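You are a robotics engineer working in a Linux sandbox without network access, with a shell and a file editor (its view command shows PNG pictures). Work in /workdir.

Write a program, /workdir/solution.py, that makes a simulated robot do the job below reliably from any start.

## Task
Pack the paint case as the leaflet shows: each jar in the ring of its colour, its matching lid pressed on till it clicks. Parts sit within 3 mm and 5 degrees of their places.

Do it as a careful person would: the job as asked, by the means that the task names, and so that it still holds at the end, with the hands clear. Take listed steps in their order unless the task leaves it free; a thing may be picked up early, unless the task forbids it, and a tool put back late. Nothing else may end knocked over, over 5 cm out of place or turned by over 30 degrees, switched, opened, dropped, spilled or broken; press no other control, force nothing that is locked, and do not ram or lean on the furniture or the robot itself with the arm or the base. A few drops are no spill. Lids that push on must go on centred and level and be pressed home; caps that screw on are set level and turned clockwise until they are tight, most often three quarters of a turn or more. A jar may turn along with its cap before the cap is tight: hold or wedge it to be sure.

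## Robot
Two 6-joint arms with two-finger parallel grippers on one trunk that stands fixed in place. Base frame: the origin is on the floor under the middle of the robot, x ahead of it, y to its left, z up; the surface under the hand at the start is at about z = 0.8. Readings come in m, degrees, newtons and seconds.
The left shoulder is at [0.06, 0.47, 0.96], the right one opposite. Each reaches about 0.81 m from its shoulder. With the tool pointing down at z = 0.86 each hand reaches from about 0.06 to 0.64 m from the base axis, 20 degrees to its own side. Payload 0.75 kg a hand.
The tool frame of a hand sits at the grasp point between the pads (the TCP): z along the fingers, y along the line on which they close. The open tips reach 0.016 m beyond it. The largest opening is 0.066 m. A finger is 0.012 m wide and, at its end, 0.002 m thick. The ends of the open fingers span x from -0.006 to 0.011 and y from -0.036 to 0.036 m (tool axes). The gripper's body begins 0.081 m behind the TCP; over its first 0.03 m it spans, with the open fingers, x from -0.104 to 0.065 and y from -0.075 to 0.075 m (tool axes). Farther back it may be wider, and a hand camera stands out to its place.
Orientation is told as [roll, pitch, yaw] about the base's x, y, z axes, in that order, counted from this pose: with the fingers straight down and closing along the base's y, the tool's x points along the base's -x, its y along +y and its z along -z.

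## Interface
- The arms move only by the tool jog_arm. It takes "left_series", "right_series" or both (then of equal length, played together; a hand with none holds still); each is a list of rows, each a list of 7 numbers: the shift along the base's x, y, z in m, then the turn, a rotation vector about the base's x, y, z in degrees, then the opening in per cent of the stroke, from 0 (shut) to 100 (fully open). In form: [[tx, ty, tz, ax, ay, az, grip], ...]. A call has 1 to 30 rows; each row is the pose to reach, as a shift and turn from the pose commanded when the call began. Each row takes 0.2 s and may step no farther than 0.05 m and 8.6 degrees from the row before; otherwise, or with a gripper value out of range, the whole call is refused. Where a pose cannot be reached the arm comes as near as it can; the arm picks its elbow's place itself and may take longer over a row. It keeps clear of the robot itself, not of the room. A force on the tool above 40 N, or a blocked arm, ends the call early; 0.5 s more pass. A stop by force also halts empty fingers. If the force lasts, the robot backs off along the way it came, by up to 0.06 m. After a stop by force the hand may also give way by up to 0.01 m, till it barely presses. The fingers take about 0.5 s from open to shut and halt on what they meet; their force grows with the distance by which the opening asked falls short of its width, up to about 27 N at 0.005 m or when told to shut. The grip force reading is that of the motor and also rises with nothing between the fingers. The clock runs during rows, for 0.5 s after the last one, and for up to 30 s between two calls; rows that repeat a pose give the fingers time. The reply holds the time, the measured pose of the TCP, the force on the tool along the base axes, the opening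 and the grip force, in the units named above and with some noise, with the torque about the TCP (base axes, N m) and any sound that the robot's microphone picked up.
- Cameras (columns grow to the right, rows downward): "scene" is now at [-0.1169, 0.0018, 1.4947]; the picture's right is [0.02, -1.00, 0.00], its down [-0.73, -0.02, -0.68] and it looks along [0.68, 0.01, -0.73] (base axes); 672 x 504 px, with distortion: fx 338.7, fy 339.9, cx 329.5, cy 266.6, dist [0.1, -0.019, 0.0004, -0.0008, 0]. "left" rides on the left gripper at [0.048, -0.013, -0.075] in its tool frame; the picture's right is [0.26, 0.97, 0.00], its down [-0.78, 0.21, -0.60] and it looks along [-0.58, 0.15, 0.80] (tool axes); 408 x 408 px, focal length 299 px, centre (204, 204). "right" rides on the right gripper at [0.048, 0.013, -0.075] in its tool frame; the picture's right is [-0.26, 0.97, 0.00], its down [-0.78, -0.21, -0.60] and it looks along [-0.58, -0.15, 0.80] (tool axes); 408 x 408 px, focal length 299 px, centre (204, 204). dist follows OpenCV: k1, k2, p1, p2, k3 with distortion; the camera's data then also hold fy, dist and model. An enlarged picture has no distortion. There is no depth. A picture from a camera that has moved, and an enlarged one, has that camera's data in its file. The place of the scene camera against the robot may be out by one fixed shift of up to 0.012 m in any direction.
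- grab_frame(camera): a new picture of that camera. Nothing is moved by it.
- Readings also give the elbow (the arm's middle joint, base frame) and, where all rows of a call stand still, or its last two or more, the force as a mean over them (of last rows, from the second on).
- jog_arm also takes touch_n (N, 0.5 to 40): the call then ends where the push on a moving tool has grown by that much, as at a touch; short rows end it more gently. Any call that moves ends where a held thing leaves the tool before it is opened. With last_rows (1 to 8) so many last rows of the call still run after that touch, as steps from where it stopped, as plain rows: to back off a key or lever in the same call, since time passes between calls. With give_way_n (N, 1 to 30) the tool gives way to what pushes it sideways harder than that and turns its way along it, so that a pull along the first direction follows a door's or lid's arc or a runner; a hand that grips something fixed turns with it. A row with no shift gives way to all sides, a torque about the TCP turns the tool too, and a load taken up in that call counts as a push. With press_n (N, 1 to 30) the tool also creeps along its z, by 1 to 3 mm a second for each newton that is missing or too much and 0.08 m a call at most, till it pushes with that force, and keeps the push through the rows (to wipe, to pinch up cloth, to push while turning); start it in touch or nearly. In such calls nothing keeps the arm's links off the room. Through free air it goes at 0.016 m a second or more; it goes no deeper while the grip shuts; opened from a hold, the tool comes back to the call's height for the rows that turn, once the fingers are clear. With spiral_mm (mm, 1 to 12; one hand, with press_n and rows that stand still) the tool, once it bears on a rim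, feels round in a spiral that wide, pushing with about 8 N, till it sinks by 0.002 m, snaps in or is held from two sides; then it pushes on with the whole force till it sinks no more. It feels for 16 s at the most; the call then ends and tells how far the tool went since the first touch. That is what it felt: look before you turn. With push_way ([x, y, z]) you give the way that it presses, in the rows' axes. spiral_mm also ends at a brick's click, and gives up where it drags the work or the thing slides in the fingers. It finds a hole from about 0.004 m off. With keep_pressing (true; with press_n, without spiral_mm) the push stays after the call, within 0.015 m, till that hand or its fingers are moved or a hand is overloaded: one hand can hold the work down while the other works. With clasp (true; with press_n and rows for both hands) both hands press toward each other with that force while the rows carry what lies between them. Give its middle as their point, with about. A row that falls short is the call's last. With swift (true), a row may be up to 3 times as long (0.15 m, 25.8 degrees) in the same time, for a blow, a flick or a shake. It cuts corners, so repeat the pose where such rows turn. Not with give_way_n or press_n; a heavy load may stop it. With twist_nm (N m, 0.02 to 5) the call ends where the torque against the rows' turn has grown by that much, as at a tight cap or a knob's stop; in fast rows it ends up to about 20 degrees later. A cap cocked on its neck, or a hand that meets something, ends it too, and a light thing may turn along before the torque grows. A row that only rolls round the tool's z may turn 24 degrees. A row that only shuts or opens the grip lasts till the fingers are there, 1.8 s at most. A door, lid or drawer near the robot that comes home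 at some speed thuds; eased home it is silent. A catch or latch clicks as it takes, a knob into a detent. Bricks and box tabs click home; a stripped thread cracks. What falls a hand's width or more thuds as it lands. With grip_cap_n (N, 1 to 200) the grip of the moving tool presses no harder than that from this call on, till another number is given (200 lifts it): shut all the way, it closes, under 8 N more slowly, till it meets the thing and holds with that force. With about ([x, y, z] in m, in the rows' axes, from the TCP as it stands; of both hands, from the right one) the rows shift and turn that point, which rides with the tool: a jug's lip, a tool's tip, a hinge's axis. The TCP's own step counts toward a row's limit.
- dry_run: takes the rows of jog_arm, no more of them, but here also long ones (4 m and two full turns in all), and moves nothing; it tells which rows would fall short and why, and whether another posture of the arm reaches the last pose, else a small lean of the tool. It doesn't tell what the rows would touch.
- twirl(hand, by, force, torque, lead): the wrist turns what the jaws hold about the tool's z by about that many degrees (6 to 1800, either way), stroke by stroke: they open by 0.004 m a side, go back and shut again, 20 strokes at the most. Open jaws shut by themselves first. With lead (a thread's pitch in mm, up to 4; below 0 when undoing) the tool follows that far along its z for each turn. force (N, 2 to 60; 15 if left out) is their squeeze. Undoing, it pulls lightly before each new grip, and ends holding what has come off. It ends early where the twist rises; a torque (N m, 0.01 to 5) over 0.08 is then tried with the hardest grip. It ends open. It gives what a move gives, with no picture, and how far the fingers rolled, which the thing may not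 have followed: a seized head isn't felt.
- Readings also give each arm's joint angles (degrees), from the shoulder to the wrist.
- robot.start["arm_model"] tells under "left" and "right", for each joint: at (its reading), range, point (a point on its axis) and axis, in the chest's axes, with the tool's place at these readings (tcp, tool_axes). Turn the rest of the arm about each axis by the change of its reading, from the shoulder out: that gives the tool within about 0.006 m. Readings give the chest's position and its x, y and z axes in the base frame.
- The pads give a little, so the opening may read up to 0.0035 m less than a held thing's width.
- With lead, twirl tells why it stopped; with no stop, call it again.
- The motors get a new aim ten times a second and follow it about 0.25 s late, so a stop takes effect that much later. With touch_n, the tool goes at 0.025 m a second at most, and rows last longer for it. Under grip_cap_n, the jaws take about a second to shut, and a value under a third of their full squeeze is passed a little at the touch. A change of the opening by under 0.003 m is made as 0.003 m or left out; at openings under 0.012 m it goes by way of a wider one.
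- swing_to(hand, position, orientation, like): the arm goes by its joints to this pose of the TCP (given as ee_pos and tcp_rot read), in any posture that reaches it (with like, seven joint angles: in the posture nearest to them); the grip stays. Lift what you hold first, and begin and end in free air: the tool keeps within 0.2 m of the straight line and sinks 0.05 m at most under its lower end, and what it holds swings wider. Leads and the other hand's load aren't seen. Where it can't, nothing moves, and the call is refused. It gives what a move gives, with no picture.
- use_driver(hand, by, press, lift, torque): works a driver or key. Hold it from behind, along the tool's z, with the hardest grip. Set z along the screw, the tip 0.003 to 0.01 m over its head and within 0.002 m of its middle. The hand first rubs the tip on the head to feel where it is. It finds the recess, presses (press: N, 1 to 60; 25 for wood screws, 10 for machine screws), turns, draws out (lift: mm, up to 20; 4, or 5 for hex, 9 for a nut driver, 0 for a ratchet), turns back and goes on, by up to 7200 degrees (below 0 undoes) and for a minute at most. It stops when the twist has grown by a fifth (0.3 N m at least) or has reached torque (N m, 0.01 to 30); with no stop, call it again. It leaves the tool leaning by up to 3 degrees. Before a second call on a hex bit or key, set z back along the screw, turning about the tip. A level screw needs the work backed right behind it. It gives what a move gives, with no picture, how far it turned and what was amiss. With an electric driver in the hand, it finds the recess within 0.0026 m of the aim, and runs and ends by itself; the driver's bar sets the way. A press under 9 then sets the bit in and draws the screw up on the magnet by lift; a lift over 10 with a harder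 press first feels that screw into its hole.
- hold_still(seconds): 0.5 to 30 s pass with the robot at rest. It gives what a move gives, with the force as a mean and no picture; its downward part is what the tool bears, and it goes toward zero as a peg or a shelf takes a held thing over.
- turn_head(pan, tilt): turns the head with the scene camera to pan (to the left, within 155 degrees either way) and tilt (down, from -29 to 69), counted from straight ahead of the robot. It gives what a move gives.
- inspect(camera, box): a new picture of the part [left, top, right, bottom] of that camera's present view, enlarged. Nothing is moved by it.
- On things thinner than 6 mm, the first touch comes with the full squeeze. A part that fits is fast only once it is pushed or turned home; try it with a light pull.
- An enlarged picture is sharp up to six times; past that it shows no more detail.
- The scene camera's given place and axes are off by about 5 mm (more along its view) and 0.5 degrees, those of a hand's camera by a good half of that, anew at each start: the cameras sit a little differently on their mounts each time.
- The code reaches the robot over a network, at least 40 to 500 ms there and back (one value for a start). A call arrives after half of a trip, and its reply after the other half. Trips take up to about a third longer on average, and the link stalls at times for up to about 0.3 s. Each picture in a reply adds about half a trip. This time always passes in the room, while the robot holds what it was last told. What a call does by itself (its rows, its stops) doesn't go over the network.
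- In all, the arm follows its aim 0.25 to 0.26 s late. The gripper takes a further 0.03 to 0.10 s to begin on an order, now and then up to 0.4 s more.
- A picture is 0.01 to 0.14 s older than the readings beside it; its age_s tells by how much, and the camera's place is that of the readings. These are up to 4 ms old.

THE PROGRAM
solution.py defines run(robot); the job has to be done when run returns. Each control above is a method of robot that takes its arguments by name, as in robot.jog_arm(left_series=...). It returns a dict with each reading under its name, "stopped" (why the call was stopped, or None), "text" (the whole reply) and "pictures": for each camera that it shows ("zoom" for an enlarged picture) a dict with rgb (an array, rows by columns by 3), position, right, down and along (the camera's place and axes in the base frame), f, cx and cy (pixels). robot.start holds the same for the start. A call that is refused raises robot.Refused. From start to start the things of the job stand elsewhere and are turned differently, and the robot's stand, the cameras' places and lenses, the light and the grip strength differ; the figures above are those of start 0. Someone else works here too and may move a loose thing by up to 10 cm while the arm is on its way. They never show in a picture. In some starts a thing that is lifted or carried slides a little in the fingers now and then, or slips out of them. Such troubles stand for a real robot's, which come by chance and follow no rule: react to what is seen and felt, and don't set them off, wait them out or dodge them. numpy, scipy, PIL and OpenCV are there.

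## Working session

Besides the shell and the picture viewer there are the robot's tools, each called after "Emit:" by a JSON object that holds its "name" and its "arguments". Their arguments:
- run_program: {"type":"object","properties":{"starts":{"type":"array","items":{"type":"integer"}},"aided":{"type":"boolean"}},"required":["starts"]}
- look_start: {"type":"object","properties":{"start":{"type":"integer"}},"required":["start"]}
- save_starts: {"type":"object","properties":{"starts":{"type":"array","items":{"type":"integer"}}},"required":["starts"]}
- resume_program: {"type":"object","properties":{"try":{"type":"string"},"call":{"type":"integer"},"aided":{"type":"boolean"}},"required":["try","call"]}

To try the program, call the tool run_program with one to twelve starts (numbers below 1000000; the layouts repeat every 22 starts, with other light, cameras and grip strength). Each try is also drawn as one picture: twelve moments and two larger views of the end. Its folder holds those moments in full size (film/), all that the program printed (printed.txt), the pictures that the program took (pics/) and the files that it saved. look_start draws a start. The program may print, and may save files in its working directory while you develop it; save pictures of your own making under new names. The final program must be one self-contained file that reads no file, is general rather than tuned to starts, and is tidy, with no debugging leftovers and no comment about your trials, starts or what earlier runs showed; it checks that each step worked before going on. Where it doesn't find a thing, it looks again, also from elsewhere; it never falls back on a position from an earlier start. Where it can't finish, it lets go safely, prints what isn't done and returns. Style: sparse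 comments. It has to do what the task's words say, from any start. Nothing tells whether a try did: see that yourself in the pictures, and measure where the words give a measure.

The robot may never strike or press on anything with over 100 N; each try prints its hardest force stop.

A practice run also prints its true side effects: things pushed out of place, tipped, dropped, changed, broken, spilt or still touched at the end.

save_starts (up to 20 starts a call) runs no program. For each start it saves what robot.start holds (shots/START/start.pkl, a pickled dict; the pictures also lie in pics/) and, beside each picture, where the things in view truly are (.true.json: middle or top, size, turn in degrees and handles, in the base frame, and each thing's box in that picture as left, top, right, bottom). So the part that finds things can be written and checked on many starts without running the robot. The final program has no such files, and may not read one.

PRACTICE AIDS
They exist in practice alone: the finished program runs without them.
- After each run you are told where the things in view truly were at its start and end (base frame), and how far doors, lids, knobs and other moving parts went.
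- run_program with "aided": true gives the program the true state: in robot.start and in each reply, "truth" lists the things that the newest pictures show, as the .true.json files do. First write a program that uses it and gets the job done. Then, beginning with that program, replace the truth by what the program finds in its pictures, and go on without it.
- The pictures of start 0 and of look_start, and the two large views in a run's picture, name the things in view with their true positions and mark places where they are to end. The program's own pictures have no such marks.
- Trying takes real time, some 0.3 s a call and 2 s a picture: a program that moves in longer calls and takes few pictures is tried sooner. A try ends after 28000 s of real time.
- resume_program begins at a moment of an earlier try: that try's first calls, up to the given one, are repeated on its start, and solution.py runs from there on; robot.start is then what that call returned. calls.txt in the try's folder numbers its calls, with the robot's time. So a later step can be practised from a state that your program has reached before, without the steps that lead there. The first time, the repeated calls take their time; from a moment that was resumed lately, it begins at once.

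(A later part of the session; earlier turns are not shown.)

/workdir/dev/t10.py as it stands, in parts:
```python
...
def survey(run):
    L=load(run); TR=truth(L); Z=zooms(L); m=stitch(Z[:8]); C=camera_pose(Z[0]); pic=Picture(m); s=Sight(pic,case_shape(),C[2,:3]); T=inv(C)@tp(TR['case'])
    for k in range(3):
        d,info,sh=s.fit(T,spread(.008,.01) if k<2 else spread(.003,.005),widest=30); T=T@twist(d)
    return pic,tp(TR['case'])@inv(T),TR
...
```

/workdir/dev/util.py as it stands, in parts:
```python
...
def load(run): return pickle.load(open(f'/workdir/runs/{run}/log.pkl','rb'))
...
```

```bash
cd /workdir && cat src/e_belief.py src/f_arm.py
```

```text
# ---------------------------------------------------------------- what is believed

class Belief:
    """One Kalman filter over the errors of the cameras, the arms and the things, six numbers each."""
    SIZE = 6 * 32

    def __init__(self):
        self.P = np.zeros((self.SIZE, self.SIZE))
        self.parts = []

    def origin(self):
        return np.eye(4), np.zeros((6, self.SIZE))

    def relate(self, eye, body):
        """The pose of one frame in another, and how its twist depends on the errors."""
        H = adjoint(inv(body[0])) @ (body[1] - eye[1])
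        return inv(eye[0]) @ body[0], H, H @ self.P @ H.T + 1e-12 * np.eye(6)

    def learn(self, H, S, d, info, floor):
        blur = np.linalg.inv(np.eye(6) + info @ floor)
        prior = np.linalg.inv(S)
        after = np.linalg.inv(prior + blur @ info)
        K = self.P @ H.T @ prior
        change = K @ after @ blur @ (prior + info) @ d
        self.P -= K @ (S - after) @ K.T
        self.P = (self.P + self.P.T) / 2
        for part in self.parts:
            part.value = part.value @ twist(change[part.span])


class Part:
    """An uncertain pose within a belief. A frame is a pose with its Jacobian."""

    def __init__(self, belief, value, cov):
        self.belief, self.span = belief, slice(6 * len(belief.parts), 6 * len(belief.parts) + 6)
        belief.parts.append(self)
        self.value = None
        self.reset(value, cov)

    def fade(self, keep, cov):
        P = self.belief.P
        P[self.span] *= keep
        P[:, self.span] *= keep
        P[self.span, self.span] += cov

    def reset(self, value, cov):
        self.value = value
        self.fade(0, cov)

    def loosen(self, shift, turn):
        self.fade(1, spread(shift, turn))

    def after(self, frame):
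        T, J = frame[0] @ self.value, frame[1].copy()
        J[:, self.span] += adjoint(T)
        return T, J


class Thing(Part):
    """A loose thing. Its pose is kept relative to its holder: a hand, the case, or nothing."""

    def __init__(self, belief, name, shape, grips=(), turns=0):
        super().__init__(belief, None, np.zeros((6, 6)))
        self.name, self.shape, self.grips, self.turns = name, shape, grips, turns
        self.value, self.holder, self.known, self.packed = np.eye(4), None, False, False

    def frame(self):
        return self.after(self.holder.frame() if self.holder else self.belief.origin())

    @property
    def pose(self):
        return (self.holder.pose if self.holder else np.eye(4)) @ self.value

    def put(self, T, cov, holder=None):
        self.holder, self.known = holder, True
        self.reset(inv(holder.pose) @ T if holder else T, cov)


# ---------------------------------------------------------------- arms

DOWN = np.diag([-1.0, 1.0, -1.0])
RANGES = np.array([(-175, 175), (-104, 70), (2, 178), (-175, 175), (-105, 126), (-175, 175)]) * DEG
UPPER, FORE, WRIST = np.hypot(.06, .3), .3, .1997
CROOK = np.arctan2(.06, .3)
STRETCH = .597
OPEN = .066
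FLEX = spread(.4 * MM, .2 * DEG)


def pointing(yaw, lean=0.0):
    return rz(yaw) @ ry(-lean) @ DOWN


def chain(side, q):
    """The frames of the six joints and the tool's."""
    steps = ((rz(side * q[0]), (.06, -.47 * side, .96)), (ry(q[1]), (0, 0, 0)), (ry(q[2]), (.06, 0, .3)),
             (rz(side * q[3]), (0, 0, FORE)), (ry(q[4]), (0, 0, 0)), (rz(side * q[5]), (0, 0, 0)),
             (None, (0, 0, WRIST)))
    return list(itertools.accumulate((pose(*step) for step in steps), np.matmul))


def solve(side, T):
    """Joint angles for tool poses, elbow up and wrist bent down, and the span from shoulder to wrist."""
    R = T[..., :3, :3]
    x, y, h = np.moveaxis(T[..., :3, 3] - WRIST * R[..., 2] - (.06, -.47 * side, .96), -1, 0)
    waist, span = np.arctan2(y, x), np.sqrt(x ** 2 + y ** 2 + h ** 2)
    reach = np.minimum(span, STRETCH + .006)
    bend = np.arccos(np.clip((reach ** 2 - UPPER ** 2 - FORE ** 2) / (2 * UPPER * FORE), -1, 1))
    upper = np.arccos(np.clip(h / reach, -1, 1)) - np.arctan2(FORE * np.sin(bend), UPPER + FORE * np.cos(bend))
    cw, sw, cp, sp = np.cos(waist), np.sin(waist), np.cos(upper + bend), np.sin(upper + bend)
    back = np.stack([cw * cp, sw * cp, -sp, -sw, cw, 0 * cw, cw * sp, sw * sp, cp], -1).reshape(R.shape)
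    M = back @ R
    return np.stack([side * waist, upper - CROOK, bend + CROOK, side * np.arctan2(M[..., 1, 2], M[..., 0, 2]),
                     np.arccos(np.clip(M[..., 2, 2], -1, 1)), side * np.arctan2(M[..., 2, 1], -M[..., 2, 0])], -1), span


class Arm:
    """One arm. Joint angles are as read; poses are where the tool is believed truly to be."""

    def __init__(self, robot, name, belief):
        self.robot, self.name, self.belief = robot, name, belief
        self.side = -1 if name == 'left' else 1
        self.base = Part(belief, np.eye(4), spread(1 * MM, .1 * DEG))
        self.errors = Part(belief, np.eye(4), spread(1.5 * DEG, 1.5 * DEG))
        self.flex = Part(belief, np.eye(4), FLEX)
        self.q, self.width, self.grip, self.load = None, OPEN, OPEN, None
        self.read(robot.start)
        self.given_mount = inv(chain(self.side, self.q)[-1]) @ camera_pose(robot.start['pictures'][name])
        self.mount = Part(belief, self.given_mount, spread(np.array([2, 2, 4]) * MM, .3 * DEG))
        self.band = np.array([.1, .7, .45, .25, .18, .07]) * DEG
        self.slack, self.aim = np.zeros(6), self.q

    def read(self, reply):
        roll, pitch, yaw = np.array(reply[self.name + '_tcp_rot']) * DEG
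        self.width = reply[self.name + '_width']
        self.note(pose(rz(yaw) @ ry(pitch) @ rx(roll) @ DOWN, reply[self.name + '_ee_pos']))

    def note(self, reading):
        q = solve(self.side, reading)[0]
        if self.q is not None:
            moved = np.linalg.norm(q - self.q) / DEG
            keep = np.exp(-moved / 40)
            self.flex.value = twist(untwist(self.flex.value) * keep)
            self.flex.fade(keep, FLEX * (1 - keep ** 2))
            self.errors.loosen(.008 * DEG * moved ** .5, .008 * DEG * moved ** .5)
        self.q = q

    def links(self, q):
        return [self.base.value @ F for F in chain(self.side, q + untwist(self.errors.value))]

    def at(self, q):
        return self.links(q)[-1] @ self.flex.value

    @property
    def pose(self):
        return self.at(self.q)

    def frame(self):
        *joints, T = self.links(self.q)
        J = self.base.after(self.belief.origin())[1]
        axes = np.array([F[:3, 1] if i in (1, 2, 4) else F[:3, 2] * self.side for i, F in enumerate(joints)])
        J[:, self.errors.span] = np.c_[np.cross([F[:3, 3] for F in joints], axes), axes].T
        return self.flex.after((T, J))

    def solve(self, T):
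        q, span = solve(self.side, inv(self.base.value) @ T @ inv(self.flex.value))
        return q - untwist(self.errors.value), span

    def line(self, A, B, step):
        n = int(np.ceil(max(gap(A, B)[0] / step, gap(A, B)[1] / (200 * step), 1)))
        return list(self.solve(np.array([between(A, B, (k + 1) / n) for k in range(n)]))[0])

    def jog(self, aims, **options):
        """Commands joint angles, a row each; returns the reply of the last call made."""
        reply = None
        for first in range(0, len(aims), 30):
            start, rows = chain(self.side, self.aim)[-1], []
            for q in aims[first:first + 30]:
                T = chain(self.side, q)[-1]
                rows.append(np.r_[T[:3, 3] - start[:3, 3], rotvec(T[:3, :3] @ start[:3, :3].T) / DEG,
                                  np.clip(100 * self.grip / OPEN, 0, 100)].tolist())
                self.aim = q
            reply = self.robot.jog_arm(**{self.name + '_series': rows}, **options)
            self.read(reply)
            if reply['stopped']:
                self.anchor(0 * self.slack)
                break
        return reply

    def anchor(self, slack):
        self.slack, self.aim = slack, self.q + slack

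    def follow(self, path, free=True):
        """Leads the joints along a path, each ahead by its friction. In free air, a miss is put down to the aim."""
        aims, last = [], self.aim - self.slack
        before = self.aim
        for q in path:
            self.slack = np.clip(self.slack + 8 * (q - last), -self.band, self.band)
            shift, turn = gap(*(chain(self.side, a)[-1] for a in (before, q + self.slack)))
            n = int(np.ceil(max(shift / .042, turn / (7.5 * DEG), 1)))
            aims += [before + (q + self.slack - before) * (k + 1) / n for k in range(n)]
            last, before = q, aims[-1]
        reply = self.jog(aims)
        if reply['stopped']:
            raise Trouble(f'the {self.name} arm was stopped: {reply["stopped"]}')
        if free:
            self.anchor(self.slack)
        return reply

    def straight(self, T, step=10 * MM, free=True):
        return self.follow(self.line(self.at(self.aim - self.slack), T, step), free)

    def run_up(self, T, way, length):
        """A path to a pose along a way, which draws back first so that each joint arrives from a known side."""
        start = shifted(T, -way * length)
        first, q = self.solve(start)[0], self.solve(T)[0]
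        sign = np.where(q - first + [0, .1 * DEG, 0, 0, 0, 0] < 0, -1, 1)
        back = first - sign * np.array([.3, .25, .3, .6, .6, .6]) * DEG
        return [back, back, first] + self.line(start, T, max(2.5 * MM, length / 6))

    def squeeze(self, width):
        self.grip = np.clip(width, 0, OPEN)
        return self.jog([self.aim] * 2)

    def screens(self, own):
        """The shapes by which the arm hides things, from its own camera or from another."""
        links, T = self.links(self.q), self.pose
        bones = [pose(aligning(UP, unit(links[i + 1][:3, 3] - links[i][:3, 3])), links[i][:3, 3]) for i in (1, 2)]
        return [(finger_shape(self.width), T, -.8 * MM)] + (
            [] if own else [(HAND_SHAPE, T, -3 * MM)] + [(LINK_SHAPE, B, 0) for B in bones])
```

```bash
cd /workdir && cat src/h_plan.py src/i_cell.py
```

```text
# ---------------------------------------------------------------- planning

NEVER = 1e3
LEANS = np.array([0] + [sign * a for a in (8, 16, 24, 32, 40, 48, 56, 70, 80, 90, 100, 112) for sign in (1, -1)]) * DEG


class Terrain:
    """The heights of what stands on the table, widened by three margins."""
    CELL, CORNER, CELLS = 2 * MM, np.array([0, -.9]), np.array([480, 900])

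    def __init__(self, clouds):
        z = np.zeros(self.CELLS, np.float32)
        for X in clouds:
            np.maximum.at(z, self.cell(X), X[:, 2])
        self.tight, self.wide, self.far = (
            cv2.dilate(z, cv2.getStructuringElement(cv2.MORPH_ELLIPSE if n > 3 else cv2.MORPH_RECT, (n, n)))
            for n in (3, 9, 25))

    def cell(self, X):
        return tuple(np.moveaxis(np.clip(((X[..., :2] - self.CORNER) / self.CELL).astype(int), 0, self.CELLS - 1), -1, 0))

    def cost(self, T, width, ground):
        """How badly the gripper crowds things at these poses."""
        P = hand_points(width)
        X = P @ T[:, :3, :3].transpose(0, 2, 1) + T[:, None, :3, 3]
        cell, z, body = self.cell(X), X[..., 2], P[:, 2] < -.065
        hard = np.where(body, self.wide[cell] + 3 * MM, self.tight[cell]) - z
        soft = np.where(body, self.far[cell] + 12 * MM, self.wide[cell] + 2 * MM) - z
        low = (ground + np.where(body, 12 * MM, 1 * MM) - z).max(1)
        return (ramp(soft.max(1), 0, 10 * MM) * 1.5 + ramp(low, -1.5 * MM, 0) * .3 + (low > 0) * NEVER
                + (hard.max(1) > 0) * (6 + 1000 * hard.max(1)))


def strain(arm, T):
    """How awkward these tool poses are for an arm."""
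    q, span = arm.solve(T)
    inside = ((q > RANGES[:, 0] + 5 * DEG) & (q < RANGES[:, 1] - 5 * DEG)).all(-1)
    ok = inside & (span < STRETCH - .002) & (span > .22) & (q[..., 4] > 10 * DEG) & (abs(q[..., 3]) < 130 * DEG)
    lean = np.arccos(np.clip(-T[..., 2, 2], -1, 1))
    return (NEVER * ~ok + 1.5 * ramp(span, .545, STRETCH) ** 2 + 2 * ramp(q[..., 4], 35 * DEG, 10 * DEG) ** 2
            + .3 * (q[..., 5] / np.pi) ** 2 + (q[..., 5] / np.pi) ** 8 + .4 * (lean / (30 * DEG)) ** 2)


def backed(T, distance):
    return shifted(T, -T[..., :3, 2] * distance)


def spins(thing):
    n = thing.turns or 36
    return np.array([pose(rz(2 * np.pi * k / n)) for k in range(n)])


class Grasp:
    """A way to hold a thing, but for a turn about the thing's axis."""

    def __init__(self, along, height, width, penalty, lean):
        R = pointing(0, lean)
        self.tool = pose(R, np.array([along, 0, height]) * MM - R @ PINCH)
        self.width, self.lean = width * MM, lean
        self.cost = penalty + .3 * min(abs(lean) / (30 * DEG), 2) ** 2


def ease(arm, T, width, terrain, ground):
    """The cost of bringing the gripper to each of these poses."""
    cost = np.maximum(strain(arm, T), strain(arm, raised(backed(T, 25 * MM), 20 * MM)) - .5)
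    ok = np.flatnonzero(cost < NEVER)
    if len(ok):
        cost[ok] += terrain.cost(T[ok], width, ground)
    return cost


def rate(arm, thing, B, margin, terrain, ground):
    """For each grasp of a thing that rests at B: the least cost over its spins, and the tool's pose for it."""
    costs, tools = [], []
    for grasp in thing.grips:
        T = B @ spins(thing) @ grasp.tool
        cost = ease(arm, T, min(grasp.width + 2 * margin, OPEN), terrain, ground) + 3 * T[:, 2, 1] ** 2
        costs.append(cost.min())
        tools.append(T[cost.argmin()])
    return np.array(costs), tools


# ---------------------------------------------------------------- looking and moving

def grasps(*rows):
    return [Grasp(*row, lean) for row in rows for lean in LEANS]


class Cell:
    """The robot and what it knows of the table."""

    def __init__(self, robot):
        self.robot, self.belief = robot, Belief()
        self.arms = [Arm(robot, name, self.belief) for name in ('left', 'right')]
        self.head = Part(self.belief, np.eye(4), spread(8 * MM, .4 * DEG))
        self.overview, self.balance = None, {'scene': 1.0, 'left': 1.0, 'right': 1.0}
        self.things = {}
        self.case = self.add('case', case_shape())
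        for name, length, paint in (('pale divider', 125, 'birch'), ('dark divider', 141, 'walnut')):
            self.add(name, divider_shape(length, paint, paint == 'birch'),
                     grasps((-22, 28, 6, 0), (22, 28, 6, .1), (-32, 28, 6, .2), (32, 28, 6, .3)), 2)
        self.add('muller', muller_shape(), grasps((0, 58, 28.4, 0)))
        self.add('bottle', bottle_shape(), grasps((0, 76, 21.6, 0), (0, 40, 42.6, 1)))
        self.add('cup', cup_shape(), grasps((0, 48, 45.6, 0), (0, 32, 45, .5)))
        self.add('soap', soap_shape(), grasps((0, 48, 42, 0), (0, 32, 42, .5)), 4)
        for colour in RINGS:
            self.add(colour + ' jar', jar_shape(colour), grasps((0, 27, 36, 0), (0, 31, 36, .3)))
            self.add(colour + ' lid', lid_shape(colour), grasps((0, 6.5, 38, 0), (0, 8, 38, .2), (0, 9.5, 38, .6)))

    def add(self, name, *details):
        self.things[name] = Thing(self.belief, name, *details)
        return self.things[name]

    def known(self, but=None):
        return [t for t in self.things.values() if t.known and t is not but]

    def terrain(self, but=None):
        return Terrain([carry(t.pose, t.shape.cloud) for t in self.known(but) if t.holder not in self.arms])

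    def eye(self, pic):
        return pic.arm.mount.after(pic.arm.frame()) if pic.arm else self.head.after(self.belief.origin())

    def hand_picture(self, arm):
        shot = self.robot.grab_frame(camera=arm.name)['pictures'][arm.name]
        arm.note(camera_pose(shot) @ inv(arm.given_mount))
        return Picture(shot, self.balance[arm.name], arm)

    def pixel(self, X):
        """Where points lie in the scene camera's whole, distorted picture."""
        view, X = self.overview, carry(inv(self.head.value), np.atleast_2d(X))
        K = np.array([[view['f'], 0, view['cx']], [0, view.get('fy', view['f']), view['cy']], [0, 0, 1]])
        return cv2.projectPoints(X, np.zeros(3), np.zeros(3), K, np.array(view.get('dist', [0.0] * 5)))[0][:, 0]

    def zoom(self, X):
        uv, size = self.pixel(X), np.array(self.overview['rgb'].shape[1::-1])
        half = size / 2 * np.clip((np.ptp(uv, axis=0) / size).max(), 1 / 6, 1)
        middle = np.clip((uv.min(0) + uv.max(0)) / 2, half, size - half)
        return self.robot.inspect(camera='scene', box=np.r_[middle - half, middle + half].tolist())['pictures']['zoom']

    def scene_picture(self, point, reach):
        shot = self.zoom(point + reach * np.r_[np.eye(3)[:2] * [.7, 1, 0], -np.eye(3)[:2] * [.7, 1, 0]])
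        return Picture(shot, self.balance['scene'])

    def sight(self, pic, thing, T, hands):
        back = inv(self.eye(pic)[0])
        screens = [(shape, back @ S, slack) for shape, S, slack in hands]
        centre = carry(T, thing.shape.middle)
        for other in self.known(thing):
            S = back @ other.pose
            X = carry(S, other.shape.middle)
            aside = np.linalg.norm(X - centre * np.clip(X @ centre / (centre @ centre), 0, 1))
            if aside < thing.shape.radius + other.shape.radius:
                near = other is self.case or other.holder is thing or thing.holder is other.holder is self.case
                screens.append((other.shape, S, .3 * MM if near else -.7 * MM))
        return Sight(pic, thing.shape, back[:3, 2], screens)

    def observe(self, pic, *things):
        """Refines things in a picture. For each: True if it is there, False if not, None if it is out of sight."""
        verdicts = []
        for thing in things:
            T, H, S = self.belief.relate(self.eye(pic), thing.frame())
            sight = self.sight(pic, thing, T, [s for arm in self.arms for s in arm.screens(arm is pic.arm)])
            if sight.outline(T)[0][:, 11].sum() < 8:
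                verdicts.append(None)
                continue
            doubt = sight.doubt(T, S)
            d, info, share = sight.fit(T, S, sight.hunt(T, S) if doubt > 12 else None)
            if doubt > 3:
                d, info, share = sight.fit(T, S, d, widest=4)
            there = share > .3 and sight.painted(T @ twist(d))[0] > .3
            if there:
                self.belief.learn(H, S, d, info, spread(.12 * MM, .12 * MM / thing.shape.radius))
            trace(self, pic, thing, sight, T, d, S, share, there)
            verdicts.append(there)
        return verdicts

    def calibrate(self, pic):
        """Finds where a hand's camera sits from the open fingers in its picture."""
        arm = pic.arm
        T, H, S = self.belief.relate(self.eye(pic), arm.frame())
        sight = Sight(pic, finger_shape(arm.width), self.eye(pic)[0][2, :3])
        d, info, share = sight.fit(T, S, sight.fit(T, S)[0], widest=4)
        if share > .4:
            self.belief.learn(H, S, d, info, spread(.3 * MM, .1 * DEG))

    def travel(self, arm, T):
        """Takes the hand over everything to a pose."""
        A, terrain = arm.pose, self.terrain()
        P = hand_points(max(arm.width, arm.grip))
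        if arm.load:
            P = np.vstack([P, carry(arm.load.value, arm.load.shape.cloud[::3])])
        for rise in np.arange(0, .2, .015):
            z = min(A[2, 3], T[2, 3]) + rise
            A2, T2 = raised(A, max(z - A[2, 3], 0)), raised(T, max(z - T[2, 3], 0))
            qa, qb = arm.solve(A2)[0], arm.solve(T2)[0]
            n = int(np.ceil(max(gap(A2, T2)[0] / .028, abs(qb - qa).max() / (6 * DEG)))) + 2
            s = np.arange(1, n + 1) / n
            across = [qa + (qb - qa) * k for k in s - .1 * np.sin(2 * np.pi * s)]
            X = np.array([carry(arm.at(q), P) for q in [qa] + across])
            if (np.maximum(terrain.far[terrain.cell(X)], TABLE + .03) + 14 * MM < X[..., 2]).all():
                break
        up = arm.line(A, A2, .02) if A2[2, 3] > A[2, 3] else []
        down = arm.line(T2, T, .015) if T2[2, 3] > T[2, 3] else []
        arm.follow(up + across + down)

    def park(self, arm):
        home = pose(pointing(0), (.3, -.5 * arm.side, 1.12))
        if gap(arm.pose, home)[0] > .05:
            self.travel(arm, home)
```

```bash
cd /workdir && cat dev/hook.py dev/x2.py dev/replay.py dev/t10.py dev/util.py
```

```text
# ---- dev hook
import pickle, time
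np.set_printoptions(precision=2, suppress=True, linewidth=170)
LOG = []
class Logged:
    def __init__(s, robot):
        s.robot = robot; s.start = robot.start; s.Refused = robot.Refused; s.n = 0; s.truth = {}; s.clock = 0
        s.keep('start', {}, s.start)
    def keep(s, name, k, r):
        LOG.append((name, k, r)); s.clock = r.get('clock', s.clock)
        for t in r.get('truth', []):
            n = t['name']
            for w in (' pigment', 'teal stone ', 'brown binder ', 'white mixing ', 'pink brush ', 'beech paint '): n = n.replace(w, '')
            s.truth[n.replace('jar lid', 'lid')] = dict(t, call=s.n)
    def __getattr__(s, name):
        def f(**k):
            r = getattr(s.robot, name)(**k); s.n += 1; s.keep(name, k, r); return r
        return f
def dump(): pickle.dump(LOG, open('log.pkl', 'wb'))
VERB = [1]; SAVE = [0]
def trace(cell, pic, thing, sight, T, d, S, share, there):
    R = cell.robot; T2 = T @ twist(d)
    if VERB[0] > 1 or (VERB[0] and not there):
        print(f'   [{R.n}] {pic.arm.name if pic.arm else "scene"} {thing.name} share {share:.2f} paint {sight.painted(T2)[0]:.2f} d', d[:3] * 1e3, d[3:] / DEG, f'mah {np.sqrt(d @ np.linalg.solve(S, d)):.1f}', '' if there else 'LOST')
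    if SAVE[0]:
        k = 2 if pic.arm else 1
        if not hasattr(pic, 'dbg'): pic.dbg = cv2.resize((np.clip(pic.rgb, 0, 1) ** .7 * 255).astype('u1'), None, fx=k, fy=k, interpolation=cv2.INTER_CUBIC)[..., ::-1].copy(); pic.n = R.n
        for u in sight.outline(T2, 1500)[1]: cv2.circle(pic.dbg, tuple(((u * k - .5) * 16).astype(int)), 11, (255, 255, 0) if there else (0, 0, 255), -1, cv2.LINE_AA, 4)
        cv2.imwrite(f'ov_{pic.n:04d}.jpg', pic.dbg)
def err(A, B):
    "A relative to B: world shift mm, world turn deg"
    return np.r_[(A[:3, 3] - B[:3, 3]) * 1e3, rotvec(A[:3, :3] @ B[:3, :3].T) / DEG]
def true_pose(R, name):
    t = R.truth[name]; return pose(rz(t['yaw'] * DEG), [*t['centre'][:2], t['foot_top_z'][0]])
def cheat(cell):
    R = cell.robot
    for arm in cell.arms: cell.calibrate(Picture(R.start['pictures'][arm.name], 1.0, arm)); arm.straight(pose(pointing(0), (.3, -.5 * arm.side, 1.12)), .04)
    R.turn_head(pan=0, tilt=50); cell.overview = R.grab_frame(camera='scene')['pictures']['scene']; cell.head.value = camera_pose(cell.overview)
    for n, t in R.truth.items():
        cell.things[n].put(true_pose(R, n), spread([1e-3, 1e-3, .3e-3], [.002, .002, .01]))
    print(cell.observe(cell.scene_picture(cell.case.pose[:3, 3], .19), cell.case))
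    for arm in cell.arms:
        c = cell.case.pose[:3, 3]
        for dy, yaw in ((.1, 0), (.05, 40)):
            cell.travel(arm, pose(pointing(arm.side * (20 + yaw) * DEG, 15 * DEG), (c[0] - .02, c[1] + .05 - arm.side * dy, .98)))
            cell.observe(cell.hand_picture(arm), cell.case)
        print(arm.name, 'offsets', untwist(arm.errors.value) / DEG); cell.park(arm)
def goal_of(cell, thing):
    n = thing.name; c = cell.case.pose
    if n == 'pale divider': return c @ pose(None, np.array([CROSSING, 0, FLOOR]) * MM)
    if n == 'dark divider': return c @ pose(rz(np.pi / 2), np.array([CROSSING, 0, FLOOR]) * MM)
    if n in BAYS: return c @ pose(None, np.r_[BAYS[n], FLOOR] * MM)
    return c @ pose(None, np.r_[RINGS[n.split()[0]], FLOOR + (37 if 'lid' in n else 0)] * MM)
def pick(cell, arm, thing):
    ter = cell.terrain(thing); a, Ts = rate(arm, thing, thing.pose, 7 * MM, ter, TABLE + BOARD); b, _ = rate(arm, thing, goal_of(cell, thing), 3 * MM, ter, TABLE + BOARD)
    k = np.argmin(a + b + [g.cost for g in thing.grips]); g = thing.grips[k]; G = inv(thing.pose) @ Ts[k]
    print('pick', thing.name, 'cost', a[k].round(2), b[k].round(2), 'lean', g.lean / DEG, 'call', cell.robot.n)
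    arm.grip = OPEN; cell.travel(arm, backed(thing.pose @ G, 65 * MM)); thing.loosen([.002, .002, 0], 0); cell.observe(cell.hand_picture(arm), thing)
    arm.grip = min(OPEN, g.width + 16 * MM); T = thing.pose @ G; arm.straight(backed(T, 30 * MM)); cell.observe(cell.hand_picture(arm), thing)
    T = thing.pose @ G; arm.straight(backed(T, 4 * MM), 6 * MM); arm.straight(T, 2 * MM); print(' at grasp', err(arm.pose, T))
    r = arm.squeeze(g.width - 10 * MM); print(' width', arm.width, r[arm.name + '_grip_force'], err(arm.pose, T))
    thing.put(thing.pose, spread(1.2 * MM, 2 * DEG), arm); arm.load = thing
    arm.straight(raised(arm.pose, 45 * MM), 6 * MM); cell.observe(cell.hand_picture(arm), thing); print(' in hand', err(inv(thing.value), G))
def tool_for(cell, arm, thing):
    B = goal_of(cell, thing); T = B @ spins(thing) @ inv(thing.value); c = ease(arm, T, arm.width + 6 * MM, cell.terrain(thing), TABLE + BOARD)
    sp = spins(thing)[c.argmin()]
    return lambda: goal_of(cell, thing) @ sp
def both(cell, arm, thing, *others):
    thing.loosen(.2 * MM, .3 * DEG); cell.case.loosen([.0002, .0002, 0], [0, 0, .001])
    cell.observe(cell.hand_picture(arm), cell.case, *others, thing); cell.observe(cell.scene_picture(thing.pose[:3, 3], .1), cell.case, *others, thing)
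def release(cell, arm, thing):
    thing.put(thing.pose, spread(1 * MM, 1.5 * DEG), cell.case); arm.load = None; arm.squeeze(arm.width + 10 * MM); arm.straight(raised(arm.pose, 50 * MM), 8 * MM)
    cell.observe(cell.hand_picture(arm), cell.case, thing); cell.observe(cell.scene_picture(thing.pose[:3, 3], .1), cell.case, thing)
    print(' final', thing.name, err(thing.pose, goal_of(cell, thing)), cell.robot.truth.get(thing.name))
def brief(r, arm): return (r['stopped'], r[arm.name + '_wrist_force'], [l for l in r['text'].split('\n') if not l.startswith(('left', 'right', 'chest', 'head', 'clock'))])
def run(robot):
    R=Logged(robot); cell=Cell(R); VERB[0]=2; SAVE[0]=1
    try:
        cheat(cell); arm=cell.arms[1]
        for name in ('pale divider','dark divider'):
            thing=cell.things[name]; pick(cell,arm,thing); goal=tool_for(cell,arm,thing); T=lambda h: raised(goal(),h*MM)@inv(thing.value)
            top=26 if 'pale' in name else 31
            cell.travel(arm,T(top+14)); both(cell,arm,thing); arm.follow(arm.run_up(T(top+3),-UP,8*MM)); both(cell,arm,thing); VERB[0]=1
            arm.follow(arm.run_up(T(top+3),-UP,8*MM)); 
            for k in range(14):
                r=arm.follow(arm.run_up(T(21),-UP,(top-21+6)*MM),free=False); e=err(thing.pose,goal()); print(' peck',R.n,e,brief(r,arm))
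                if e[2]<23.5: break
                if k%4==3: both(cell,arm,thing); print('  seen',err(thing.pose,goal()))
                arm.aim=arm.aim+.6*(arm.solve(raised(thing.pose,(21-e[2])*MM)@inv(thing.value))[0]+arm.slack-arm.aim)
                arm.straight(T(top+4),4*MM,free=False)
            else: return
            both(cell,arm,thing); print('  seen',err(thing.pose,goal()))
            for h in (14,6,-3): r=arm.straight(T(h),3*MM,free=False); print(' down',err(thing.pose,goal()),brief(r,arm))
            release(cell,arm,thing); VERB[0]=2
    finally: dump()
import sys,pickle,os
class Replay:
    class Refused(Exception): pass
    def __init__(s,run): s.L=pickle.load(open(f'/workdir/runs/{run}/log.pkl','rb')); s.start=s.L[0][2]; s.i=0
    def __getattr__(s,name):
        def f(**k):
            s.i+=1
            if s.i>=len(s.L) or s.L[s.i][0]!=name: print('DIVERGED at',s.i,name); raise SystemExit
            return s.L[s.i][2]
        return f
def module(path):
    g={'__name__':'sol'}; exec(compile(open(path).read(),path,'exec'),g); g['dump']=lambda:None; return g
if __name__=='__main__':
    os.makedirs('/tmp/rp',exist_ok=True); os.chdir('/tmp/rp'); os.system('rm -f ov_*')
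    g=module(sys.argv[2] if len(sys.argv)>2 else f'/workdir/runs/{sys.argv[1]}/solution.py'); g['run'](Replay(sys.argv[1]))
from util import *
def tp(t): return pose(rz(t['yaw']*DEG),[*t['centre'][:2],t['foot_top_z'][0]])
def survey(run):
    L=load(run); TR=truth(L); Z=zooms(L); m=stitch(Z[:8]); C=camera_pose(Z[0]); pic=Picture(m); s=Sight(pic,case_shape(),C[2,:3]); T=inv(C)@tp(TR['case'])
    for k in range(3):
        d,info,sh=s.fit(T,spread(.008,.01) if k<2 else spread(.003,.005),widest=30); T=T@twist(d)
    return pic,tp(TR['case'])@inv(T),TR
def rect(pic,C,z,res=.001):
    x,y=np.meshgrid(np.arange(.85,.15,-res),np.arange(.75,-.75,-res),indexing='ij')
    return (sample(pic.rgb,pic.project(carry(inv(C),np.stack([x,y,0*x+z],-1)))).clip(0,1)**.8*255).astype('u1')
if __name__=='__main__':
    mont([rect(*survey(f'009_start{k}')[:2],.8,.0018) for k in (110,112,114,116,117,120)],'/tmp/a.png',2,.85)
    Z=zooms(load('010_start118')); mont([Z[8]['rgb'],Z[9]['rgb']],'/tmp/b.png',2)
import sys,pickle; sys.path.insert(0,'/workdir/dev')
from lib import *
from mont import mont
np.set_printoptions(precision=2,suppress=True,linewidth=170)
def load(run): return pickle.load(open(f'/workdir/runs/{run}/log.pkl','rb'))
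def zooms(L): return [r['pictures']['zoom'] for n,k,r in L if n=='inspect']
def truth(L):
    T={}
    for n,k,r in L[::-1]:
        for t in r.get('truth',[]): T[t['name'].replace(' pigment','').replace('jar lid','lid').replace('teal stone ','').replace('brown binder ','').replace('white mixing ','').replace('pink brush ','').replace('beech paint ','')]=t
    return T
def overlay(pic,items,scale=2,crop=None,gain=1):
    im=cv2.resize((np.clip(pic.rgb*gain,0,1)*255).astype('u1'),None,fx=scale,fy=scale,interpolation=cv2.INTER_CUBIC); A=[]
    for sight,T in items:
        E,uv,n=sight.outline(T,3000); A.append(uv)
        for u in uv: cv2.circle(im,tuple(((u*scale-.5)*16).astype(int)),12,(0,255,255),-1,cv2.LINE_AA,4)
    if crop is not None and len(np.vstack(A)):
        A=np.vstack(A); lo=np.maximum((A.min(0)-crop)*scale,0).astype(int); hi=((A.max(0)+crop)*scale).astype(int); im=im[lo[1]:hi[1],lo[0]:hi[0]]
    return im
```

View /workdir/start0/pics/000_scene.png

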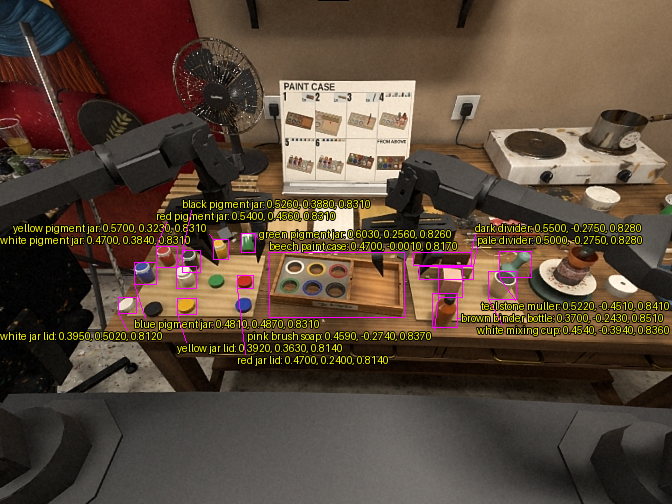

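```bash
cd /workdir && ls runs shots | head -80 && cd dev && python3 - <<'E'
from t10 import *
pic,C,TR=survey('009_start113')
print(pic.size,pic.f)
import cv2
cv2.imwrite('/tmp/a.png',(pic.rgb.clip(0,1)*255).astype('u1')[...,::-1])
for k,v in TR.items(): print(k,{a:b for a,b in v.items() if a not in('name','box')})
L=load('009_start113')
for n,k,r in L[:14]: print(n,{a:b for a,b in k.items() if 'series' not in a},r.get('clock'))
E
```

```text
runs:
003_start3
004_start0
005_start8
006_start8
007_start8
008_start8
009_start110
009_start111
009_start112
009_start113
009_start114
009_start115
009_start116
009_start117
009_start118
009_start119
009_start120
010_start118
011_start121
012_start8
013_start8
014_start8
015_start8

shots:
0
1
10
11
12
13
14
15
16
17
18
19
2
20
21
22
23
24
25
26
27
28
29
3
30
31
32
33
34
35
36
37
38
39
4
5
6
7
8
9
[2596 1001] 1394.2
case {'centre': [0.478, 0.053, 0.817], 'size': [0.32, 0.15, 0.035], 'yaw': -88.0, 'tilt': 0, 'foot_top_z': [0.8, 0.835]}
white jar {'centre': [0.478, 0.424, 0.831], 'size': [0.036, 0.036, 0.046], 'yaw': -141.0, 'tilt': 0, 'foot_top_z': [0.808, 0.854]}
yellow jar {'centre': [0.613, 0.362, 0.818], 'size': [0.036, 0.036, 0.046], 'yaw': 93.0, 'tilt': 90, 'foot_top_z': [0.793, 0.843]}
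red jar {'centre': [0.547, 0.54, 0.831], 'size': [0.036, 0.036, 0.046], 'yaw': -70.0, 'tilt': 0, 'foot_top_z': [0.808, 0.854]}
green jar {'centre': [0.54, 0.29, 0.831], 'size': [0.036, 0.036, 0.046], 'yaw': -90.0, 'tilt': 0, 'foot_top_z': [0.808, 0.854]}
blue jar {'centre': [0.473, 0.525, 0.831], 'size': [0.036, 0.036, 0.046], 'yaw': -102.0, 'tilt': 0, 'foot_top_z': [0.808, 0.854]}
black jar {'centre': [0.613, 0.45, 0.818], 'size': [0.036, 0.036, 0.046], 'yaw': -87.0, 'tilt': 90, 'foot_top_z': [0.796, 0.839]}
pale divider {'centre': [0.494, -0.233, 0.828], 'size': [0.125, 0.006, 0.04], 'yaw': -85.0, 'tilt': 0, 'foot_top_z': [0.808, 0.848]}
dark divider {'centre': [0.544, -0.229, 0.828], 'size': [0.141, 0.006, 0.04], 'yaw': -85.0, 'tilt': 0, 'foot_top_z': [0.808, 0.848]}
muller {'centre': [0.525, -0.356, 0.844], 'size': [0.045, 0.045, 0.072], 'yaw': -85.0, 'tilt': 0, 'foot_top_z': [0.808, 0.88]}
bottle {'centre': [0.431, -0.158, 0.851], 'size': [0.043, 0.043, 0.086], 'yaw': -37.0, 'tilt': 0, 'foot_top_z': [0.808, 0.894]}
cup {'centre': [0.356, -0.365, 0.832], 'size': [0.046, 0.045, 0.056], 'yaw': -43.0, 'tilt': 16, 'foot_top_z': [0.796, 0.868]}
soap {'centre': [0.35, -0.271, 0.834], 'size': [0.042, 0.042, 0.058], 'yaw': -83.0, 'tilt': 17, 'foot_top_z': [0.8, 0.868]}
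white lid {'centre': [0.384, 0.501, 0.814], 'size': [0.038, 0.038, 0.013], 'yaw': 24.0, 'tilt': 0, 'foot_top_z': [0.808, 0.821]}
yellow lid {'centre': [0.373, 0.373, 0.814], 'size': [0.038, 0.038, 0.013], 'yaw': -93.0, 'tilt': 0, 'foot_top_z': [0.808, 0.821]}
red lid {'centre': [0.441, 0.303, 0.814], 'size': [0.038, 0.038, 0.013], 'yaw': -110.0, 'tilt': 0, 'foot_top_z': [0.808, 0.821]}
start {} 0.0
jog_arm {} 2.1
jog_arm {} 4.8
turn_head {'pan': 0, 'tilt': 50} 6.2
grab_frame {'camera': 'scene'} None
inspect {'camera': 'scene', 'box': [13.576255970410443, 138.5616848310448, 183.8825069453122, 259.40787118120124]} None
inspect {'camera': 'scene', 'box': [177.26917810017213, 144.1562480389735, 331.7977263529506, 259.5451649820648]} None
inspect {'camera': 'scene', 'box': [327.2022736470494, 144.1562480389735, 481.7308218998279, 259.5451649820648]} None
inspect {'camera': 'scene', 'box': [475.11749305468777, 138.5616848310448, 645.4237440295896, 259.40787118120124]} None
inspect {'camera': 'scene', 'box': [14.31920977025112, 254.16818733225654, 183.87147731880538, 374.2288182042763]} None
inspect {'camera': 'scene', 'box': [177.78603681360704, 254.75423127746168, 331.7890288325581, 369.41837569482277]} None
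inspect {'camera': 'scene', 'box': [327.2109711674419, 254.75423127746168, 481.21396318639296, 369.41837569482277]} None
inspect {'camera': 'scene', 'box': [475.1285226811946, 254.16818733225654, 644.6807902297489, 374.2288182042763]} None
inspect {'camera': 'scene', 'box': [np.float64(243.79098067340485), np.float64(207.053673984851), np.float64(377.7885648240143), np.float64(307.5518620978081)]} None
```

View /tmp/a.png

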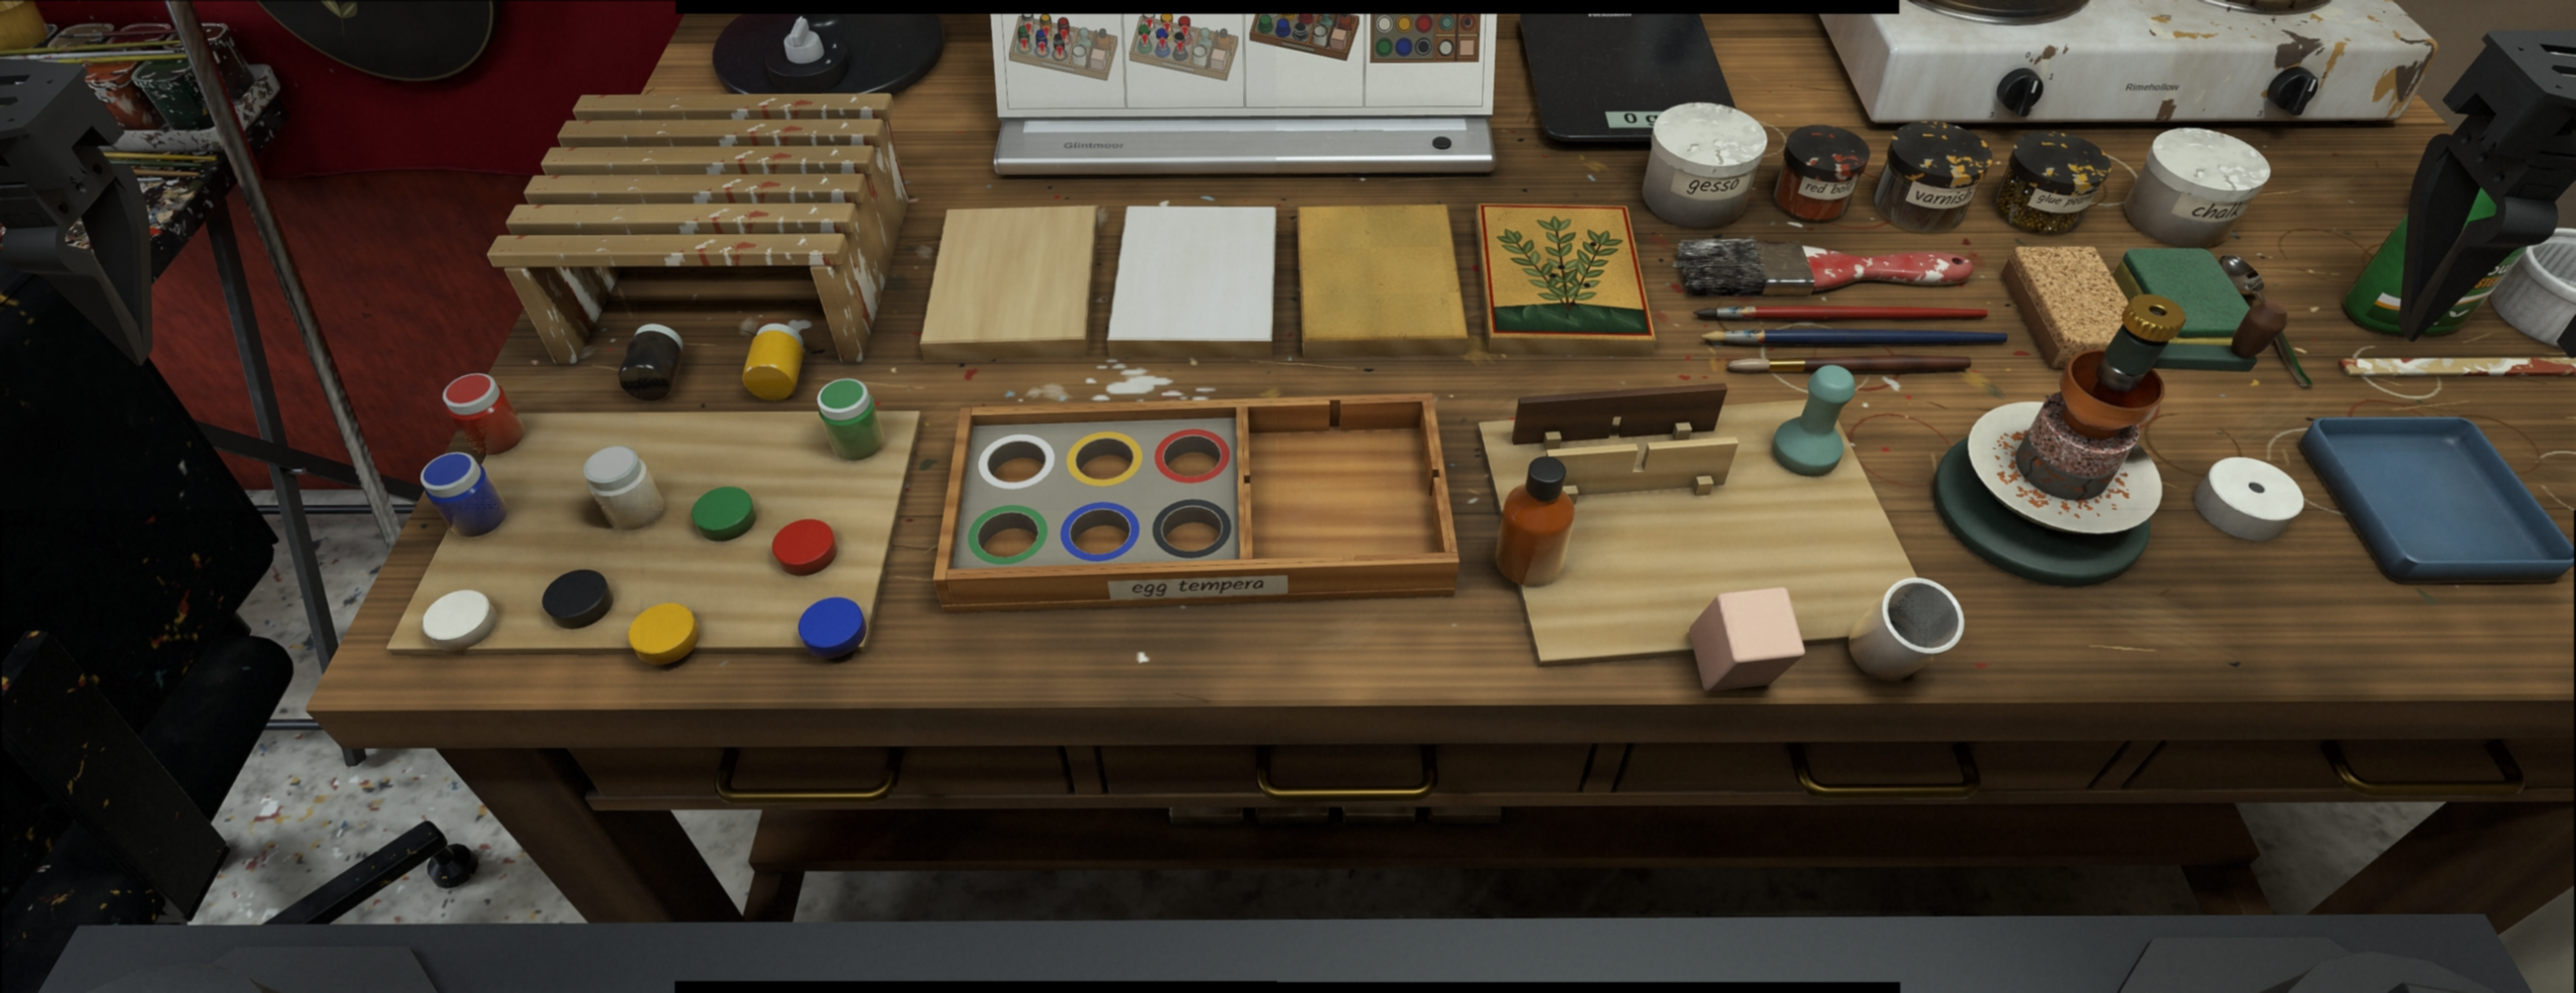

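```bash
cd /workdir/dev && python3 - <<'E'
from t10 import *
pic,C,TR=survey('009_start113')
k=2596/2576
def ray(u,v): return C[:3,:3]@pic.ray(np.array([u*k,v*k]))
def onz(u,v,z): r=ray(u,v); return C[:3,3]+r*(z-C[2,3])/r[2]
def height(u,v,xy):
    r=ray(u,v); t=((xy-C[:2,3])@r[:2])/(r[:2]@r[:2]); X=C[:3,3]+r*t; return X,t
b=onz(2043,503,.812); print('base',b)
for n,(u,v,w) in dict(base=(2043,503,106),plate=(2065,468,97),granite=(2083,428,56),funnel=(2114,392,50),knob=(2153,316,30)).items():
    X,t=height(u,v,b[:2]); print(n,(X-[*b[:2],.8])*1e3,'r',np.linalg.norm(onz(u+w,v,X[2])-X)*1e3)
# rack: feet, top corners
for n,(u,v) in dict(lf0=(556,360),lf1=(577,362),rf0=(840,360),rf1=(861,360),rb=(908,205)).items(): print(n,onz(u,v,.8))
f=onz(861,360,.8)
print(height(833,266,f[:2])[0])
for z in (.88,.89,.9):
    print(z,[onz(u,v,z).round(3) for u,v in ((488,252),(843,250),(573,108),(892,95),(845,236))])
print('boards',[onz(u,v,.808).round(3) for u,v in ((388,648),(868,648),(920,411),(1478,423),(1540,657),(1830,400))])
print('table edge',[onz(u,v,.8).round(3) for u,v in ((306,711),(2500,700),(680,14))])
E
```

```text
base [ 0.48 -0.5   0.81]
base [ 0.  0. 12.] r 69.41319302307794
plate [-0.12 -0.15 45.42] r 61.733213426816555
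granite [ 1.92  2.35 79.25] r 34.654659430357206
funnel [ -0.73  -0.89 112.24] r 29.972807510140495
knob [  1.53   1.87 169.39] r 17.073448728667096
lf0 [0.64 0.53 0.8 ]
lf1 [0.63 0.52 0.8 ]
rf0 [0.63 0.32 0.8 ]
rf1 [0.63 0.31 0.8 ]
rb [0.82 0.31 0.8 ]
[0.63 0.31 0.89]
0.88 [array([0.66, 0.56, 0.88]), array([0.66, 0.31, 0.88]), array([0.84, 0.56, 0.88]), array([0.86, 0.31, 0.88]), array([0.68, 0.31, 0.88])]
0.89 [array([0.65, 0.55, 0.89]), array([0.65, 0.3 , 0.89]), array([0.82, 0.55, 0.89]), array([0.84, 0.3 , 0.89]), array([0.66, 0.3 , 0.89])]
0.9 [array([0.63, 0.54, 0.9 ]), array([0.63, 0.3 , 0.9 ]), array([0.81, 0.54, 0.9 ]), array([0.82, 0.3 , 0.9 ]), array([0.65, 0.3 , 0.9 ])]
boards [array([0.37, 0.54, 0.81]), array([0.37, 0.25, 0.81]), array([0.57, 0.25, 0.81]), array([ 0.56, -0.14,  0.81]), array([ 0.36, -0.16,  0.81]), array([ 0.58, -0.39,  0.81])]
table edge [array([0.33, 0.58, 0.8 ]), array([ 0.33, -0.72,  0.8 ]), array([1.13, 0.58, 0.8 ])]
```

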